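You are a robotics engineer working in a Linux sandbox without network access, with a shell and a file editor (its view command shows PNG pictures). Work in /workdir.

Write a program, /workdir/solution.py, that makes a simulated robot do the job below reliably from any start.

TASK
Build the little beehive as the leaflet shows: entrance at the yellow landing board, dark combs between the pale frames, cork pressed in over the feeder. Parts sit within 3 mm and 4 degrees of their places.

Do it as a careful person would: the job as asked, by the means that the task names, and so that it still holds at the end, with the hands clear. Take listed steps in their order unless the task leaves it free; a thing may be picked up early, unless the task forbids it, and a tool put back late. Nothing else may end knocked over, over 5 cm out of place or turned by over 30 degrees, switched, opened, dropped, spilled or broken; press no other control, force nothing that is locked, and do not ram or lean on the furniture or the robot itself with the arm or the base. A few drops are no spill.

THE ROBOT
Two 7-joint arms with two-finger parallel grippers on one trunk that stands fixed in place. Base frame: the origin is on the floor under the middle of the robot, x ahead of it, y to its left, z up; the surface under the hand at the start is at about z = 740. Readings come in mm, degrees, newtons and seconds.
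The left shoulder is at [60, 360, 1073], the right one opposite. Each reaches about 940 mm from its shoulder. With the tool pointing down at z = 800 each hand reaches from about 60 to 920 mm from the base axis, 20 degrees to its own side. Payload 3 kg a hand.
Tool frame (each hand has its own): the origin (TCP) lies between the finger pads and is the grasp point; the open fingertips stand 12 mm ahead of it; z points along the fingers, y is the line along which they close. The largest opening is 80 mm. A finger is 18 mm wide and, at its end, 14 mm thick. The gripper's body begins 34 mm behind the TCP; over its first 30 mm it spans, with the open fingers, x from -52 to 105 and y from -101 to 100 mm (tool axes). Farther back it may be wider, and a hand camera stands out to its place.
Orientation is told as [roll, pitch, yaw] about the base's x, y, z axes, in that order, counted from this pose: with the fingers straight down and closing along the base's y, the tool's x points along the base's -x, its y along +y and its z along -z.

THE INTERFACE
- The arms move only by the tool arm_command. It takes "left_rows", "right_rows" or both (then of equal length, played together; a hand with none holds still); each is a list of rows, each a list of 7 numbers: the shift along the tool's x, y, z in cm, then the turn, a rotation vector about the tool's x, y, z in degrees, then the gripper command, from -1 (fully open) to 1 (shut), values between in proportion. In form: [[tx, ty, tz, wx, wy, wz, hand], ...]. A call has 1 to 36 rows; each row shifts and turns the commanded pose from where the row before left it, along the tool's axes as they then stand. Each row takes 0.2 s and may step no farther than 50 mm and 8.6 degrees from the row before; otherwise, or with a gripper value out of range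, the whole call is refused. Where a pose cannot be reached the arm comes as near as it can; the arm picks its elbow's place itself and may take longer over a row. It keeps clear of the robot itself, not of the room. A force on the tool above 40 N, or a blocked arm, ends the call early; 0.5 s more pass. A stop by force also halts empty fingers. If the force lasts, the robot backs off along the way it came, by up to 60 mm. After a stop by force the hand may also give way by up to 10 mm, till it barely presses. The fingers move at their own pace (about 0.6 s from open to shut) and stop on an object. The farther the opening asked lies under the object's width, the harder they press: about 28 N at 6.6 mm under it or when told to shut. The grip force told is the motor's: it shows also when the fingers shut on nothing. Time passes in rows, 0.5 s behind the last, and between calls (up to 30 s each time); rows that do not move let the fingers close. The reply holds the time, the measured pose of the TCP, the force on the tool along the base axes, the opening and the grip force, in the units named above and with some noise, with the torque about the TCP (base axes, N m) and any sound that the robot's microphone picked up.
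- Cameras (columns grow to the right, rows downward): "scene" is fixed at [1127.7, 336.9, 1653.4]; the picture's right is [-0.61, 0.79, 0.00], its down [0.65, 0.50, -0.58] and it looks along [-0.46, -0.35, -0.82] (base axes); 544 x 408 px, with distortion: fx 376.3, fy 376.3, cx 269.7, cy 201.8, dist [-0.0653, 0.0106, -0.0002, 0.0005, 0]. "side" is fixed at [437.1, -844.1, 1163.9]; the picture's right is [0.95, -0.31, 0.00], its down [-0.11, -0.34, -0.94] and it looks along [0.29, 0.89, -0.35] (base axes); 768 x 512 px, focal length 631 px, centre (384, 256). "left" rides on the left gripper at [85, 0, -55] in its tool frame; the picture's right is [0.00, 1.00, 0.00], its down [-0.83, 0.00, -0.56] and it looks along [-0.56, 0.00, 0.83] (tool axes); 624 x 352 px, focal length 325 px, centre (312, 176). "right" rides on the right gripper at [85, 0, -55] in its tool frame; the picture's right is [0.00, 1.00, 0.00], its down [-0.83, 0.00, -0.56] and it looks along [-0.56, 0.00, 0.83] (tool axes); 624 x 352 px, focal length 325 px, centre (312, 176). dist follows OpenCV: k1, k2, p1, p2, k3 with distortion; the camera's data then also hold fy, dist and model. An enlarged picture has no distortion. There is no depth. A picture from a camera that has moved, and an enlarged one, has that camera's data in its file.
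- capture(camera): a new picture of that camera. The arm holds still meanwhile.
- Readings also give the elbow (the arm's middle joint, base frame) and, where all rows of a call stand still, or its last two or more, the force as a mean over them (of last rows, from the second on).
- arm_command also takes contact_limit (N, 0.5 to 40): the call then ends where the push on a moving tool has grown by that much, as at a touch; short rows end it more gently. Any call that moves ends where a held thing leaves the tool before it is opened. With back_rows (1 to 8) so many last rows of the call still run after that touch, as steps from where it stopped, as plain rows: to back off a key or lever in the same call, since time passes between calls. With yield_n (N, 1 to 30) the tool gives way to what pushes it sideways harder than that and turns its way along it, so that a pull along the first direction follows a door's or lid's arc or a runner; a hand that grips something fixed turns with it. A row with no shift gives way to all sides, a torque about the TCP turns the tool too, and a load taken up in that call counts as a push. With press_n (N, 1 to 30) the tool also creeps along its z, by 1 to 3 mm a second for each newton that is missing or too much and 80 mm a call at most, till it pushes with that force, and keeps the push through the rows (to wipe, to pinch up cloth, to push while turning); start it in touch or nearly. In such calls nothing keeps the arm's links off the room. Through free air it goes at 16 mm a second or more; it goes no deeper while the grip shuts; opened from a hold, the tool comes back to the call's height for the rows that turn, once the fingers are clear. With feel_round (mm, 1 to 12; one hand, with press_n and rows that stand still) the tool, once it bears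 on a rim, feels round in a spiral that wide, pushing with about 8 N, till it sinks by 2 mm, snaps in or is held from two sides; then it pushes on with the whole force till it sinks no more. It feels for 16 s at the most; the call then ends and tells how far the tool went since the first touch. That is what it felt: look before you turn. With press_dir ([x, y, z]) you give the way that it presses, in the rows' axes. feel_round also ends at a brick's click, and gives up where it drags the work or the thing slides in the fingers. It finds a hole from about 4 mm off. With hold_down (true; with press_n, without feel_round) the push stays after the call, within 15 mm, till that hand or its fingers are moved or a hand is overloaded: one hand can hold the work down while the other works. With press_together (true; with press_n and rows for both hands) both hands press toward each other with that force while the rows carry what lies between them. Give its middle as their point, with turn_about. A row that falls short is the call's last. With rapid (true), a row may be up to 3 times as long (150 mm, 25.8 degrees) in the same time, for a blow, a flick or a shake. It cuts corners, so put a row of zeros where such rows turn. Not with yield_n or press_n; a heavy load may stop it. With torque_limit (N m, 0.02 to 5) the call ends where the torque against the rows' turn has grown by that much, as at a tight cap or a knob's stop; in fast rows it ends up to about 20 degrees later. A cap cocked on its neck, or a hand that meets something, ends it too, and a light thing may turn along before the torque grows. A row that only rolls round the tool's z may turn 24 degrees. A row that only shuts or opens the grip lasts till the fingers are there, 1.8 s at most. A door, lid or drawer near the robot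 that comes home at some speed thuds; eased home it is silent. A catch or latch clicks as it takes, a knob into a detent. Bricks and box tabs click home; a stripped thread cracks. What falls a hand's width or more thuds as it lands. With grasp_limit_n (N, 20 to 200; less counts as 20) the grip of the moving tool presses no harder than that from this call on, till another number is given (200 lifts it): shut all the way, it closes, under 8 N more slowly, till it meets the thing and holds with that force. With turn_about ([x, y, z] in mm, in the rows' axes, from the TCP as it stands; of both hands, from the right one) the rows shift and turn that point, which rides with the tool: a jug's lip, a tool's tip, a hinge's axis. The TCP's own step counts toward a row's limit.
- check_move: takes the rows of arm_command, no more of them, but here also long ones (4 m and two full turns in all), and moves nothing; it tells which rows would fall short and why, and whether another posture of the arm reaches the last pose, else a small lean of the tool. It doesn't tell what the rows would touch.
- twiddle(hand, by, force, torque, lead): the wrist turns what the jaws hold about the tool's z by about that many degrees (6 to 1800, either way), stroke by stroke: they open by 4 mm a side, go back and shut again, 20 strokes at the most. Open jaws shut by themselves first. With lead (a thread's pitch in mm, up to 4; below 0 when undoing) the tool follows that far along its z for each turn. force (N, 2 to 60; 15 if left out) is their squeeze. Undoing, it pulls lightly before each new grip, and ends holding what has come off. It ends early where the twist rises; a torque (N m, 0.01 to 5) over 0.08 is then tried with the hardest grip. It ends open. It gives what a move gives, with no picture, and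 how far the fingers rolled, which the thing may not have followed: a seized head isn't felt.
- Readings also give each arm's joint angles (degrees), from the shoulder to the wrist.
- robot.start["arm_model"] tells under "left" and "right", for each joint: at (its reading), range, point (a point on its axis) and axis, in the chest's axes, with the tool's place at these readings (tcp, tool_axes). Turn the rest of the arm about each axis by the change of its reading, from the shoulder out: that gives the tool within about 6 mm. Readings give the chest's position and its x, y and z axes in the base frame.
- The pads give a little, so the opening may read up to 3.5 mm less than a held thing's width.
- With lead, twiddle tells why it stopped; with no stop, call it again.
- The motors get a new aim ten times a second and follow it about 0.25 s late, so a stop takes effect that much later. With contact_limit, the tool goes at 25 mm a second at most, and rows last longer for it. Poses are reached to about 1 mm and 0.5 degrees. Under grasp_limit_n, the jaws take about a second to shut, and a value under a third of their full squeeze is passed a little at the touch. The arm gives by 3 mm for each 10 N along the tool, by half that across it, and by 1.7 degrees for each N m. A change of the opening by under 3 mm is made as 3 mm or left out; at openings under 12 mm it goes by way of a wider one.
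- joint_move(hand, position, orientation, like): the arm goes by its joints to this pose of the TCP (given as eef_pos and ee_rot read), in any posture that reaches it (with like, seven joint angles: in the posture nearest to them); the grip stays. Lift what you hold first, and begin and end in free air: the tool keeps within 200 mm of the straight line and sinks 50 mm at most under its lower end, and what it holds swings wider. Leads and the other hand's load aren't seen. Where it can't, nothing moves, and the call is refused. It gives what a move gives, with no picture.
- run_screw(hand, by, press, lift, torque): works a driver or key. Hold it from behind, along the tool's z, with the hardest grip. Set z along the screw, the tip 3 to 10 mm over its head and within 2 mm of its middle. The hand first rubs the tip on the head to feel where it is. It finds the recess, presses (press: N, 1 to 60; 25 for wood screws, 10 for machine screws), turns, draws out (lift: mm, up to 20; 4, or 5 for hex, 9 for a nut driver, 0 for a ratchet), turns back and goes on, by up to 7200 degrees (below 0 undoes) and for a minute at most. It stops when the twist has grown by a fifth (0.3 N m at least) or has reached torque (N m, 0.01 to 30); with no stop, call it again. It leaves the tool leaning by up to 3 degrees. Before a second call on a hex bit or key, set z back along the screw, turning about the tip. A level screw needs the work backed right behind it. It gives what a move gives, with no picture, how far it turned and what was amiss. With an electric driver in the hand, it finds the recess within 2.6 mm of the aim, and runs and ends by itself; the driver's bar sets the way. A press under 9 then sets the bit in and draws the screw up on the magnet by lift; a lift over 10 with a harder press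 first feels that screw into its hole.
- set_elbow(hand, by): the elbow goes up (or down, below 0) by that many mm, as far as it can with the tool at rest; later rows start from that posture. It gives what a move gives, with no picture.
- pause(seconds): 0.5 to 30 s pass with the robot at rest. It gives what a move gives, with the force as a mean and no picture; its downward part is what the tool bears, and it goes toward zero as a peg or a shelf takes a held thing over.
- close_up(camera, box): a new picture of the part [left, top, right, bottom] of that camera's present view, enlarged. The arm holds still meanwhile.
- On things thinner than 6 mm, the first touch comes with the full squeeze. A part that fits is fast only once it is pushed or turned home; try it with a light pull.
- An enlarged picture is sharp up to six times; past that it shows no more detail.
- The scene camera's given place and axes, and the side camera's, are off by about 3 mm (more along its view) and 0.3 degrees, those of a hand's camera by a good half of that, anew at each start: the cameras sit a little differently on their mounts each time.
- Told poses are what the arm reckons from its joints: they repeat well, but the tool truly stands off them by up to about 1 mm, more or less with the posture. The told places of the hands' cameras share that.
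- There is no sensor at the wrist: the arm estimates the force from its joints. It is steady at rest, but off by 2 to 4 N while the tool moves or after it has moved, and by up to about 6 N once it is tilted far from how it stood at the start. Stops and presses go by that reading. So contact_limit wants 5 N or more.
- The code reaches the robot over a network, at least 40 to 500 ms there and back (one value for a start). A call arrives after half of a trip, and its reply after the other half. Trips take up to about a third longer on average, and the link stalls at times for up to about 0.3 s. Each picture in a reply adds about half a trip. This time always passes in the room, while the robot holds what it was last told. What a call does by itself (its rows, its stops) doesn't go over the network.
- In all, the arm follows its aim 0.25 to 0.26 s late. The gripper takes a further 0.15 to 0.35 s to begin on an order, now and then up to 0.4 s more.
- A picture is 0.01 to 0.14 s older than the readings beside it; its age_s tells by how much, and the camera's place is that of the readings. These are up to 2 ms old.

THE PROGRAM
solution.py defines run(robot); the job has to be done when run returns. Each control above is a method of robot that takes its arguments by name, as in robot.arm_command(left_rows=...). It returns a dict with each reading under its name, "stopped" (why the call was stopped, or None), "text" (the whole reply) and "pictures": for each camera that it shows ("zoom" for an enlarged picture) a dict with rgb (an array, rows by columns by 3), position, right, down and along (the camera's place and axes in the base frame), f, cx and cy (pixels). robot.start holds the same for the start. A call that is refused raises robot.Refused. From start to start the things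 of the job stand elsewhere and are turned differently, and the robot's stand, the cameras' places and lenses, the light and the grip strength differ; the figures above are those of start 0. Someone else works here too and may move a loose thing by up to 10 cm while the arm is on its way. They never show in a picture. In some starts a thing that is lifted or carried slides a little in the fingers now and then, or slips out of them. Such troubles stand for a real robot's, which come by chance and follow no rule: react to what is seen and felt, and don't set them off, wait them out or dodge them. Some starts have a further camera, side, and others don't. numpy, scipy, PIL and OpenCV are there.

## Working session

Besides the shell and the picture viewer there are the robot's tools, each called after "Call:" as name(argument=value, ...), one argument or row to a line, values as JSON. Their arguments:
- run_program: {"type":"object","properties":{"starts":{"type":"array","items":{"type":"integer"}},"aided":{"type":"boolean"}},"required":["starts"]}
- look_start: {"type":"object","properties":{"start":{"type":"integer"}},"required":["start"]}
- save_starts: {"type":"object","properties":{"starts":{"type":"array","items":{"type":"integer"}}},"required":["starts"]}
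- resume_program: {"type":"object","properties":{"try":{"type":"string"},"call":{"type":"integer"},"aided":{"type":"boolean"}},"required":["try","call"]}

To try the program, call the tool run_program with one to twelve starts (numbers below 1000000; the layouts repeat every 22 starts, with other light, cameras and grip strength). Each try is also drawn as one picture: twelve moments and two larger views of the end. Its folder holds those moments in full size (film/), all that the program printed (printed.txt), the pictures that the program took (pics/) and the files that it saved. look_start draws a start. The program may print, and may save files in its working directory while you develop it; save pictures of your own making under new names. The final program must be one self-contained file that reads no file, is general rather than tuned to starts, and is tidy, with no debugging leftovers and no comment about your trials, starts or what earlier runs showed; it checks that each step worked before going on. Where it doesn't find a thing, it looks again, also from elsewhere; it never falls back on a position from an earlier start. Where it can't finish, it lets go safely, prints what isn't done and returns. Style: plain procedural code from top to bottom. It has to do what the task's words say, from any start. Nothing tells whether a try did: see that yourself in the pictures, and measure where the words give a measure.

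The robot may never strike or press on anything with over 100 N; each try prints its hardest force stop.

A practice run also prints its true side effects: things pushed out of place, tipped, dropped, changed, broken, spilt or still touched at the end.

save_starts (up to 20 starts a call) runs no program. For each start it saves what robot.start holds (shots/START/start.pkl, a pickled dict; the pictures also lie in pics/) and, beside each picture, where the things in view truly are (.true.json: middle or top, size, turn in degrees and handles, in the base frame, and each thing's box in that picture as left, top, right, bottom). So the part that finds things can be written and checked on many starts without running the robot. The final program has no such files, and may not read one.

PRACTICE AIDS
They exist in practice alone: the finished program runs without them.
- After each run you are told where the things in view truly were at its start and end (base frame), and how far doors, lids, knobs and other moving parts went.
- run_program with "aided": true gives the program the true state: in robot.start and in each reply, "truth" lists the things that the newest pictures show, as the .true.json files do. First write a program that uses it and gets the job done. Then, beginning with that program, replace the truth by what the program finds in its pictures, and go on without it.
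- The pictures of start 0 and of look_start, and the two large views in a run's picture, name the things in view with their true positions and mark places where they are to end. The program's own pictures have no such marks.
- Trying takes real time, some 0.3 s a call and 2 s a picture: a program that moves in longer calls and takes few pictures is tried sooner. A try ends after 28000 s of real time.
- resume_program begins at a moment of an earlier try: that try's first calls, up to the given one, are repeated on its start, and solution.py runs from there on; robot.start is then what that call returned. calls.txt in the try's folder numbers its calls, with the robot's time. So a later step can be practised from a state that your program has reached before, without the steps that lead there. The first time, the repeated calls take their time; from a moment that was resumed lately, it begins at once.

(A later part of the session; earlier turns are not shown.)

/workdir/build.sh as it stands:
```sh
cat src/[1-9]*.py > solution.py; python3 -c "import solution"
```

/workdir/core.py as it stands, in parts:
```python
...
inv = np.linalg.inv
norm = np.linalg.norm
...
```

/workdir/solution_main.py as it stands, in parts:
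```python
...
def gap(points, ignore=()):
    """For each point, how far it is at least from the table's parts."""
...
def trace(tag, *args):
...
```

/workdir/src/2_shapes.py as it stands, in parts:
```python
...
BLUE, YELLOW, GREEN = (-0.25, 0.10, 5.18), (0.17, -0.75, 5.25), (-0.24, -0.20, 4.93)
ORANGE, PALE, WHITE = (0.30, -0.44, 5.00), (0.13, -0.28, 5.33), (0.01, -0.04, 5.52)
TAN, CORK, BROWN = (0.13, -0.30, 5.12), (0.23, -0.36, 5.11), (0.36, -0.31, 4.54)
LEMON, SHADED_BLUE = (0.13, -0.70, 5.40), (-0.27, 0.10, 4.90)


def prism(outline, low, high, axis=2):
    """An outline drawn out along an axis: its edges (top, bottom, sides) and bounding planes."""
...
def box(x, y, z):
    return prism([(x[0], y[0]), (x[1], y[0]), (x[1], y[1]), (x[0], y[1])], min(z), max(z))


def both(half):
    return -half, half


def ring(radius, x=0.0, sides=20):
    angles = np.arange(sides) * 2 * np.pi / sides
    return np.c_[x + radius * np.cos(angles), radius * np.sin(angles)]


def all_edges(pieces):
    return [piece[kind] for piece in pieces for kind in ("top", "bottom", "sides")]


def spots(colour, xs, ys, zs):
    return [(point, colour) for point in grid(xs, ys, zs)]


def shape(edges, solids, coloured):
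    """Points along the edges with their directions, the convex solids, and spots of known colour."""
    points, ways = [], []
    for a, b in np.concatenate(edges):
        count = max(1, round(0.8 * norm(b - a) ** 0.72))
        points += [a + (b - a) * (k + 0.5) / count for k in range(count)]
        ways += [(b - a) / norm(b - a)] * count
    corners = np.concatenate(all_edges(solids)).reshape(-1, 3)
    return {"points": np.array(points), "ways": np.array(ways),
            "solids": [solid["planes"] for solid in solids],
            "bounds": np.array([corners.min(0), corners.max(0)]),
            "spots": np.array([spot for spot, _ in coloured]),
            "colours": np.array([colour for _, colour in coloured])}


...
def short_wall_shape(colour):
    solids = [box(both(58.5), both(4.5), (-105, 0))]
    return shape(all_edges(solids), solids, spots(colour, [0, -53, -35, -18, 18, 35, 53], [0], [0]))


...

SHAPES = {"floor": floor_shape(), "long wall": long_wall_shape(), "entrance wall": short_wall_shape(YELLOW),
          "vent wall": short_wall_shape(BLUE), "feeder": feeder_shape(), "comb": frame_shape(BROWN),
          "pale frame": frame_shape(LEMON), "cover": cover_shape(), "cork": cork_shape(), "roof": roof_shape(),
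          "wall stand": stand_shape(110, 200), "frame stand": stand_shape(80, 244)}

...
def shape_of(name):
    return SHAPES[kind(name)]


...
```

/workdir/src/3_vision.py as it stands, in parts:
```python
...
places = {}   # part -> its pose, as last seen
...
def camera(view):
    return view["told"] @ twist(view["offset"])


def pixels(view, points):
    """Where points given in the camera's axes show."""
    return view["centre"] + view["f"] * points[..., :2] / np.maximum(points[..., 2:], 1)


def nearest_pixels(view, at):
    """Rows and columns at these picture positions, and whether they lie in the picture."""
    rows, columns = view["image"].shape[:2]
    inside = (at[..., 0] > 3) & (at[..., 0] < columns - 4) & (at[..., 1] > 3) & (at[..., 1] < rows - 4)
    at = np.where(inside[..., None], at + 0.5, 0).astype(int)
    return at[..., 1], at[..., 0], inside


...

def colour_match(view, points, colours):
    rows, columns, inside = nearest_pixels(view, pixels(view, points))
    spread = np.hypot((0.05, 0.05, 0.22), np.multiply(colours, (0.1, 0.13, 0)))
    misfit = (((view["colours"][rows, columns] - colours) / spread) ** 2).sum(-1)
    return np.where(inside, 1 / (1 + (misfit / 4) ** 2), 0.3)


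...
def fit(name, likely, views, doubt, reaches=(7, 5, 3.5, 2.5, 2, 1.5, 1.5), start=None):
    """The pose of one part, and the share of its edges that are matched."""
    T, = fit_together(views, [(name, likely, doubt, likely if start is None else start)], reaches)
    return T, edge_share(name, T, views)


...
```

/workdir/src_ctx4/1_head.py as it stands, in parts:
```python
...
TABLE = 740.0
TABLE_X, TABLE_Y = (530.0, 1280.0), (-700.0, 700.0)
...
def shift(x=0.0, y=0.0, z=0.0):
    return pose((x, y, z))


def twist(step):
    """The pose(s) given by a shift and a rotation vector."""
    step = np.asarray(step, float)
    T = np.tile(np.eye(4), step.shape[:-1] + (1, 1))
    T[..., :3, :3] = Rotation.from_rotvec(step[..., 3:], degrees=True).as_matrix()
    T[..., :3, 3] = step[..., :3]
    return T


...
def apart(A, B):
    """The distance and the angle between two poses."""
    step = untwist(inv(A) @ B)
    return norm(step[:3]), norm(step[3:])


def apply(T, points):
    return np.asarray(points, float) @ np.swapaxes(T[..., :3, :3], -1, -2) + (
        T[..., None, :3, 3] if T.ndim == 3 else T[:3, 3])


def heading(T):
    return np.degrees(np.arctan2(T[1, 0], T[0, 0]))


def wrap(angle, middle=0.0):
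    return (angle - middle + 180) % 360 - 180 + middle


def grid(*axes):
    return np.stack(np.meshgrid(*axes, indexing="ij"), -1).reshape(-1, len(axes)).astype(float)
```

```bash
cd /workdir && cp -r src src_ctx5
python3 - <<'EOF'
import re
p='src/1_head.py'; s=open(p).read()
s=s.replace('''def heading(T):
    return np.degrees(np.arctan2(T[1, 0], T[0, 0]))
''','''def heading(T):
    """How far a pose is turned about the vertical."""
    return np.degrees(np.arctan2(T[..., 1, 0] - T[..., 0, 1], T[..., 0, 0] + T[..., 1, 1]))


def angle_of(cosine):
    return np.degrees(np.arccos(np.clip(cosine, -1, 1)))
''')
s=s.replace('''def twist(step):''','''def shifts(steps):
    return twist(np.concatenate([steps, np.zeros_like(steps)], -1))


def turns(rotations):
    return twist(np.concatenate([np.zeros_like(rotations), rotations], -1))


def twist(step):''')
s=s.replace('''    T[..., :3, :3] = Rotation.from_rotvec(step[..., 3:], degrees=True).as_matrix()
''','''    T[..., :3, :3] = Rotation.from_rotvec(step[..., 3:].reshape(-1, 3), degrees=True).as_matrix().reshape(*T.shape[:-2], 3, 3)
''')
s=s.replace("T[..., None, :3, 3] if T.ndim == 3 else T[:3, 3])","T[..., None, :3, 3] if T.ndim > 2 else T[:3, 3])")
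open(p,'w').write(s)

p='src/2_shapes.py'; s=open(p).read()
s=s.replace('''LEMON, SHADED_BLUE = (0.13, -0.70, 5.40), (-0.27, 0.10, 4.90)
''','''LEMON, SHADED_BLUE = (0.13, -0.70, 5.40), (-0.27, 0.10, 4.90)
MUSTARD, CREAM, HONEY, GREY = (0.18, -0.85, 5.12), (0.05, -0.09, 5.34), (0.46, -0.72, 4.25), (0.0, -0.03, 4.50)
''')
a=s.index('def shape(edges'); b=s.index('SHAPES = {')
s=s[:a]+'''def patch(colour, normal, xs, ys, zs):
    return [(*point, *normal, *colour) for point in grid(xs, ys, zs)]


def faces(colour, xs, y, zs):
    return patch(colour, (0, 1, 0), xs, [y], zs) + patch(colour, (0, -1, 0), xs, [-y], zs)


def shape(edges, solids, coloured, skin=()):
    """Points along the edges with their directions, the convex solids, and spots of known colour.

    The first spots show on a part that waits upright; the skin's lie all round it, and have normals.
    """
    points, ways = [], []
    for a, b in np.concatenate(edges):
        count = max(1, round(0.8 * norm(b - a) ** 0.72))
        points += [a + (b - a) * (k + 0.5) / count for k in range(count)]
        ways += [(b - a) / norm(b - a)] * count
    corners = [solid["sides"].reshape(-1, 3) for solid in solids]
    return {"points": np.array(points), "ways": np.array(ways),
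            "solids": [solid["planes"] for solid in solids], "corners": corners,
            "bounds": np.array([np.concatenate(corners).min(0), np.concatenate(corners).max(0)]),
            "spots": np.array([spot for spot, _ in coloured]),
            "colours": np.array([colour for _, colour in coloured]), "skin": np.array(skin)}


def floor_shape():
    """Origin under the middle of the box, x away from the landing board."""
    solids = [box(both(107), both(77), (9.5, 19)), box((-145, -107), both(45), (10.5, 18.5))]
    edges = all_edges(solids)
    post = np.array([(0, 0), (24, 0), (24, 5.9), (18, 5.9), (18, 16.1), (24, 16.1),
                     (24, 24), (16.1, 24), (16.1, 18), (5.9, 18), (5.9, 24), (0, 24)])
    cores = np.array([[(0, 18), (0, 18)], [(0, 24), (0, 5.9)], [(0, 5.9), (0, 24)], [(16.1, 24), (16.1, 24)]])
    for sx, sy in grid((-1, 1), (-1, 1)):
        outline = prism(((107, 77) - post) * (sx, sy), 19, 125)
        edges += [outline["top"], outline["sides"]]
        solids += [box(sx * (107 - x), sy * (77 - y), (0, 125)) for x, y in cores]
    return shape(edges, solids, spots(YELLOW, [-126], [0, -32, 32], [18.5])
                 + spots(ORANGE, [-98, 98], [-68, 68], [125]) + spots(ORANGE, [-70, 0, 70], [-50, 50], [19]))


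def long_wall_shape():
    """Origin in the middle of the top edge, as for all walls and frames; the rail is on the +y side."""
    solids = [box(both(88.5), both(4.5), (-105, 0)), box(both(81.6), (4.5, 11.5), (-31, -19))]
    for k in range(6):
        a, b = max(-81.6, (k - 3) * 32 + 8.7), min(81.6, (k - 2) * 32 - 8.7)
        solids.append(prism([(a, -19), (b, -19), (b, -12), (b - 3, -9), (a + 3, -9), (a, -12)], 4.5, 11.5, 1))
    return shape(all_edges(solids), solids, spots(BLUE, [0, -82, -55, -28, 28, 55, 82], [0], [0])
                 + spots(TAN, [-48, -16, 16, 48], [8.5], [-9]) + spots(SHADED_BLUE, [-64, -22, 22, 64], [-4.5], [-22]),
                 faces(SHADED_BLUE, [-85, -42, 0, 42, 85], 4.5, [-3.5, -55, -101.5])
                 + patch(TAN, (0, 1, 0), [-70, -16, 16, 70], [11.5], [-24])
                 + patch(SHADED_BLUE, (0, -1, 0), [-70, -16, 16, 70], [-4.5], [-24]))


def entrance_wall_shape():
    outline = [(-58.5, 0), (58.5, 0), (58.5, -105), (22, -105), (22, -96), (-22, -96), (-22, -105), (-58.5, -105)]
    solids = [box(both(58.5), both(4.5), (-96, 0))] + [box((22 * s, 58.5 * s), both(4.5), (-105, -96)) for s in (-1, 1)]
    return shape(all_edges([prism(outline, -4.5, 4.5, 1)]), solids, spots(YELLOW, [0, -53, -35, -18, 18, 35, 53], [0], [0]),
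                 faces(MUSTARD, [-55, -27, 27, 55], 4.5, [-3.5, -52, -101.5]) + faces(MUSTARD, [0], 4.5, [-3.5, -92]))


def vent_wall_shape():
    solids = [box(both(58.5), both(4.5), (-105, 0))]
    grille = [prism([(-x, -46 - z), (x, -46 - z), (x, z - 46), (-x, z - 46)], -4.5, 4.5, 1) for x, z in ((30, 18), (27, 15))]
    return shape(all_edges(solids) + [piece[face] for piece in grille for face in ("top", "bottom")], solids,
                 spots(BLUE, [0, -53, -35, -18, 18, 35, 53], [0], [0]),
                 faces(SHADED_BLUE, [-55, 0, 55], 4.5, [-3.5, -70, -101.5]) + faces(SHADED_BLUE, both(55), 4.5, [-40])
                 + faces(GREY, both(22), 4.5, [-35, -57]))


def frame_shape(label, filling, half_depth):
    solids = [box(both(60.5), both(8), (-10, 0)), box((44, 50), both(7.8), (-89, -10)),
              box((-50, -44), both(7.8), (-89, -10)), box(both(44), both(7.8), (-89, -83))]
    edges = all_edges(solids) + [box(both(20), both(6), (-1, 0))["top"]]
    return shape(edges, solids + [box(both(44), both(half_depth), (-83, -10))],
                 spots(label, [0, -14, -7, 7, 14], [0], [0]) + spots(PALE, [-54, -40, -27, 27, 40, 54], [0], [0]),
                 faces(filling, [-39, 0, 39], half_depth, [-16, -47, -78]) + faces(PALE, [-56, 0, 56], 8, [-5])
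                 + faces(PALE, both(47), 7.8, [-86]) + patch(label, (0, 0, 1), [-12, 0, 12], [0], [0]))


def feeder_shape():
    solids = [box((20, 60.5), both(8), (-10, 0)), box((-60.5, -20), both(8), (-10, 0)),
              box(both(49.5), both(12), (-89, -10)),
              box(both(24), (8, 11.6), (-10, 0)), box(both(24), (-11.6, -8), (-10, 0))]
    return shape(all_edges(solids), solids, spots(WHITE, [40, 54, 27, -27, -40, -54], [0], [0]),
                 faces(CREAM, [-46, 0, 46], 12, [-14, -50, -84]) + faces(CREAM, both(57), 8, [-5])
                 + patch(WHITE, (0, 0, 1), [-54, -30, 30, 54], [0], [0]))


def cover_shape():
    """Origin under the middle, x toward the hole."""
    plate, plug = box(both(107), both(77), (6, 12)), box(both(82), both(60), (0, 6))
    neck, knob, crown = prism(ring(9), 12, 21), prism(ring(13), 21, 32), prism(ring(11), 32, 34)
    edges = all_edges([plate]) + [knob["top"], knob["bottom"], prism(ring(9.5, 64), 0, 12)["top"]]
    return shape(edges, [plate, plug, neck, knob, crown], spots(BROWN, [0], [0], [34])
                 + spots(PALE, [-98, -35, 35, 98], [-68, 68], [12]) + spots(PALE, [-64], [0, -4, 4], [12]),
                 patch(PALE, (0, 0, 1), [-103, -35, 35, 103], [-73, 0, 73], [12]) + patch(BROWN, (0, 0, 1), both(4), [0], [34])
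                 + patch(PALE, (0, 0, -1), [-103, -35, 35, 103], [-73, 0, 73], [6]))


def cork_shape():
    head, shaft = prism(ring(15), 12.3, 24), prism(ring(9), 0, 12.3)
    around = [(*way * radius, z, *way, 0, *CORK) for way in ring(1, sides=8) for radius, z in ((15, 18), (9, 4))]
    return shape([head["top"], head["bottom"], shaft["bottom"]], [head, shaft], spots(CORK, [0, -8, 8], [0, -8, 8], [25]),
                 patch(CORK, (0, 0, 1), both(9), both(9), [24.5]) + patch(CORK, (0, 0, -1), both(5), both(5), [0]) + around)


def roof_shape():
    """Origin under the middle, level with the skirt's lower edge, x along the ridge."""
    solids = [box(both(123.5), both(8), (63, 81)),
              prism([(-86.2, 0), (86.2, 0), (86.2, 35.5), (0, 61), (-86.2, 35.5)], -116.4, 116.4, 0)]
    solids += [prism([(0, 64.8), (s * 95, 36.9), (s * 95, 33), (0, 61)], -124, 124, 0) for s in (-1, 1)]
    slopes = [spot for s in (-1, 1) for y in (30, 90)
              for spot in patch(GREEN, (0, 0.28 * s, 0.96), [-119, 0, 119], [s * y], [64.8 - 0.294 * y])]
    return shape(all_edges(solids), solids, spots(ORANGE, [0, -112, 112], [0], [81])
                 + spots(GREEN, [-112, 0, 112], [-84, 84], [40]), slopes + patch(ORANGE, (0, 0, 1), [-118, 0, 118], [0], [81]))


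def stand_shape(width, length):
    solids = [box(both(width / 2), both(length / 2), (0, 27))]
    return shape(all_edges(solids), solids, [])


'''+s[b:]
s=s.replace('''"entrance wall": short_wall_shape(YELLOW),
          "vent wall": short_wall_shape(BLUE), "feeder": feeder_shape(), "comb": frame_shape(BROWN),
          "pale frame": frame_shape(LEMON), "cover": cover_shape(), "cork": cork_shape(), "roof": roof_shape(),
          "wall stand": stand_shape(110, 200), "frame stand": stand_shape(80, 244)}''','''"entrance wall": entrance_wall_shape(),
          "vent wall": vent_wall_shape(), "feeder": feeder_shape(), "comb": frame_shape(BROWN, HONEY, 6),
          "pale frame": frame_shape(LEMON, LEMON, 2), "cover": cover_shape(), "cork": cork_shape(),
          "roof": roof_shape(), "wall stand": stand_shape(110, 200), "frame stand": stand_shape(80, 244)}
STANDS = ["wall stand", "frame stand"]''')
open(p,'w').write(s)

p='src/3_vision.py'; s=open(p).read()
s=s.replace('''def colour_match(view, points, colours):
    rows, columns, inside = nearest_pixels(view, pixels(view, points))
    spread = np.hypot((0.05, 0.05, 0.22), np.multiply(colours, (0.1, 0.13, 0)))
    misfit = (((view["colours"][rows, columns] - colours) / spread) ** 2).sum(-1)
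    return np.where(inside, 1 / (1 + (misfit / 4) ** 2), 0.3)
''','''def likeness(seen, colours, shading=0.22):
    spread = np.hypot((0.05, 0.05, shading), np.multiply(colours, (0.1, 0.13, 0)))
    return 1 / (1 + ((((seen - colours) / spread) ** 2).sum(-1) / 4) ** 2)


def colour_match(view, points, colours):
    rows, columns, inside = nearest_pixels(view, pixels(view, points))
    return np.where(inside, likeness(view["colours"][rows, columns], colours), 0.3)
''')
s+='''def blocks(ignore):
    """The corners of each convex piece of the known parts."""
    return [apply(place, corners) for name, place in places.items() if name not in ignore
            for corners in shape_of(name)["corners"]]


def map_cells(points):
    return np.clip((points[..., :2] - (300, -800)) / 2 + 0.5, 0, (549, 799)).astype(np.int32)


def relief(ignore, margin):
    """A map of how high the table and the known parts stand, each widened by the margin."""
    chart = np.zeros((800, 550), np.float32)
    for block in sorted([grid(TABLE_X, TABLE_Y, [TABLE])] + blocks(ignore), key=lambda block: block[:, 2].max()):
        cv2.fillConvexPoly(chart, cv2.convexHull(map_cells(block)), float(block[:, 2].max()))
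    return cv2.dilate(chart, cv2.getStructuringElement(cv2.MORPH_ELLIPSE, (margin + 1, margin + 1)))


def height_over(chart, points):
    cells = map_cells(points)
    return points[..., 2] - chart[cells[..., 1], cells[..., 0]]


def skin_charts(name, view):
    """For each spot of a part's skin: how much each pixel speaks for it. Known parts may hide it, or mimic it."""
    screened = np.zeros(view["image"].shape[:2], np.uint8)
    for block in blocks([name]):
        outline = pixels(view, apply(inv(camera(view)), block)).clip(-3000, 3000)
        cv2.fillConvexPoly(screened, cv2.convexHull(outline.round().astype(np.int32)), 1)
    colours, which = np.unique(shape_of(name)["skin"][:, 6:], axis=0, return_inverse=True)
    charts = np.array([likeness(view["colours"], colour, 0.3) for colour in colours])
    return np.where(screened, 0.35 + 0.35 * charts, charts), which.ravel()


def skin_match(name, views, charts, ground, poses):
    """For each pose, how well the part's colours show there; little where it would lie within something else."""
    points, normals = shape_of(name)["skin"][:, :3], shape_of(name)["skin"][:, 3:6]
    free = height_over(ground, apply(poses, points)) > -5
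    total, count = 0, 2
    for view, (chart, which) in zip(views, charts):
        eyes = np.einsum("nij,ni->nj", poses[:, :3, :3], camera(view)[:3, 3] - poses[:, :3, 3])
        facing = eyes @ normals.T - (points * normals).sum(1) > 0.15 * norm(eyes, axis=1, keepdims=True)
        rows, columns, inside = nearest_pixels(view, pixels(view, apply(inv(camera(view)) @ poses, points)))
        total += (facing * free * np.where(inside, chart[which, rows, columns], 0.3)).sum(1)
        count += facing.sum(1)
    return total / count * free.mean(1)


def climb(rate, poses, centre, sizes, dice):
    """Improves each pose by random steps of the given sizes. Gives the poses and their rates, the best first."""
    for size in sizes:
        steps = dice.normal(size=(len(poses), 14, 6)) * size * dice.choice([0.3, 1], (len(poses), 14, 6))
        steps[:, 0] = 0
        tried = poses[:, None] @ shift(*centre) @ twist(steps) @ shift(*-centre)
        rates = rate(tried.reshape(-1, 4, 4)).reshape(len(poses), -1)
        poses = tried[np.arange(len(poses)), rates.argmax(1)]
    order = np.argsort(-rates.max(1))
    return poses[order], rates.max(1)[order]


def distinct(poses, centre, count, distance, angle):
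    """The first few of the poses that differ from each other."""
    kept = []
    for T in poses:
        if len(kept) < count and not any(norm(apply(T, centre) - apply(K, centre)) < distance and apart(T, K)[1] <= angle
                                         for K in kept):
            kept.append(T)
    return kept


def overlap(name, T):
    """The share of a part's edge points that lie well within the table or other parts."""
    points = apply(T, shape_of(name)["points"])
    return np.mean((gap(points, [name, *STANDS]) < -2) | (points[:, 2] < TABLE - 2.5))


def search_loose(name, views, guesses):
    """Looks in several pictures for a part that may lie anywhere and anyhow. Gives its pose and the match's merit."""
    dice = np.random.default_rng(0)
    bounds = shape_of(name)["bounds"]
    centre, size = bounds.mean(0), np.ptp(bounds, axis=0)
    charts, ground = [skin_charts(name, view) for view in views], relief([name, *STANDS], 4)

    def rate(poses):
        return skin_match(name, views, charts, ground, poses)

    seeds = grid(np.arange(TABLE_X[0], 1100, 7), np.arange(*TABLE_Y, 7), np.arange(TABLE + 8, TABLE + 200, 9))
    seeds = seeds[height_over(ground, seeds) > 0]
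    chance = 1
    for view, (chart, _) in zip(views, charts):
        rows, columns, inside = nearest_pixels(view, pixels(view, apply(inv(camera(view)), seeds)))
        chance = chance * np.where(inside, chart.max(0)[rows, columns], 0.2) ** 3
    seeds = seeds[dice.choice(len(seeds), 500, p=chance / chance.sum())]
    poses = shifts(seeds) @ turns(Rotation.random(len(seeds), dice).as_rotvec(degrees=True)) @ shift(*-centre)
    stride = np.r_[np.full(3, size.max() / 100), 1, 1, 1]
    poses, _ = climb(rate, poses, centre, np.outer([40, 40, 30, 30, 20, 20, 15, 15, 10, 10, 7, 5], stride), dice)

    quarter_turns = turns(Rotation.create_group("O").as_rotvec(degrees=True))
    alike = [shift(*centre) @ turn @ shift(*-centre) for turn in quarter_turns if abs(abs(turn[:3, :3]) @ size - size).max() < 35]
    poses = np.array([T @ turn for T in distinct(poses, centre, 5, 0.35 * size.max(), 180) for turn in alike] * 3)
    poses, _ = climb(rate, poses, centre, np.outer([8, 8, 5, 5, 4, 3, 3, 2, 2, 1], stride), dice)

    options = []
    for guess in [*guesses, *distinct(poses, centre, 14, 8, 15)]:
        T, share = fit(name, guess, views, np.array([20, 20, 20, 10, 10, 10]), (8, 6, 4, 3, 2, 1.5))
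        options.append((share * min(1, rate(T[None])[0] / 0.6) ** 0.5 * (1 - overlap(name, T)) ** 4, T))
        trace("option", T, share, rate(T[None])[0], overlap(name, T), options[-1][0])
    merit, T = max(options, key=lambda option: option[0])
    return T, merit


'''
open(p,'w').write(s)
EOF
sh build.sh; ls runs/019_start60/pics | tail -4; tail -12 runs/019_start60/printed.txt | cut -c1-200
```

```text
332_right.json
332_right.png
334_right.json
334_right.png
  #287 t591.5 r n2 [676.1  69.5 999.2   0.3  -0.1 167.7] err [-0.2 -0.1 -0.2 -0.   0.  -0. ] F [ 0.8 -0.8  0.8] w 0.0  heard: thud, thud
  #288 t593.4 r n2 [676.1  69.5 999.2   0.3  -0.1 167.7] err [-0.2 -0.1 -0.2  0.   0.  -0. ] F [ 0.5 -0.7  0.4] w 31.9 
#289 confirm pale frame 2 [670.1  62.6 839.    0.    0.   -8. ] 0.49 0.01 [676.3  69.4 839.    0.    0.  -12.3]
#289 find pale frame 2 None 0.00
  #290 t600.8 r n28 [ 593.7   69.7 1110.     0.1    0.    -0.2] err [-0.4  0.3 -1.  -0.1 -0.   0.2] F [ 1.5 -0.5 -0.7] w 31.9 
#291 locate pale frame 2 [705.9 173.7 839.    0.   -0.  107.8] 0.28
Stopped: the pale frame 2 is not to be found
  #292 t602.7 l n1 [ 566.2  287.3 1189.8    0.   -27.1  -69.8] err [-0.2 -0.2 -0.1 -0.1 -0.1 -0.2] F [ 1.6 -1.1 -0.2] w 80.1 
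  #293 t605.7 l n0 [ 469.6  520.  1130.    -0.1   -0.3    0. ] err [ 0.4  0.   0.   0.1 -0.3  0. ] F [ 2.2 -0.3 -0.1] w 80.1 
  #294 t606.9 l n2 [ 469.7  519.9 1130.2   -0.1   -0.4   -0.1] err [ 0.3 -0.1 -0.2  0.1 -0.4  0.1] F [ 2.2 -0.4  0. ] w 80.1 
  #295 t611.9 r n21 [ 470.  -519.3 1130.5    0.1    0.    -0.2] err [ 0.   0.7 -0.5 -0.1 -0.   0.2] F [ 1.1 -2.1 -0.1] w 31.9 
                                                                                                                                                                                                        
```

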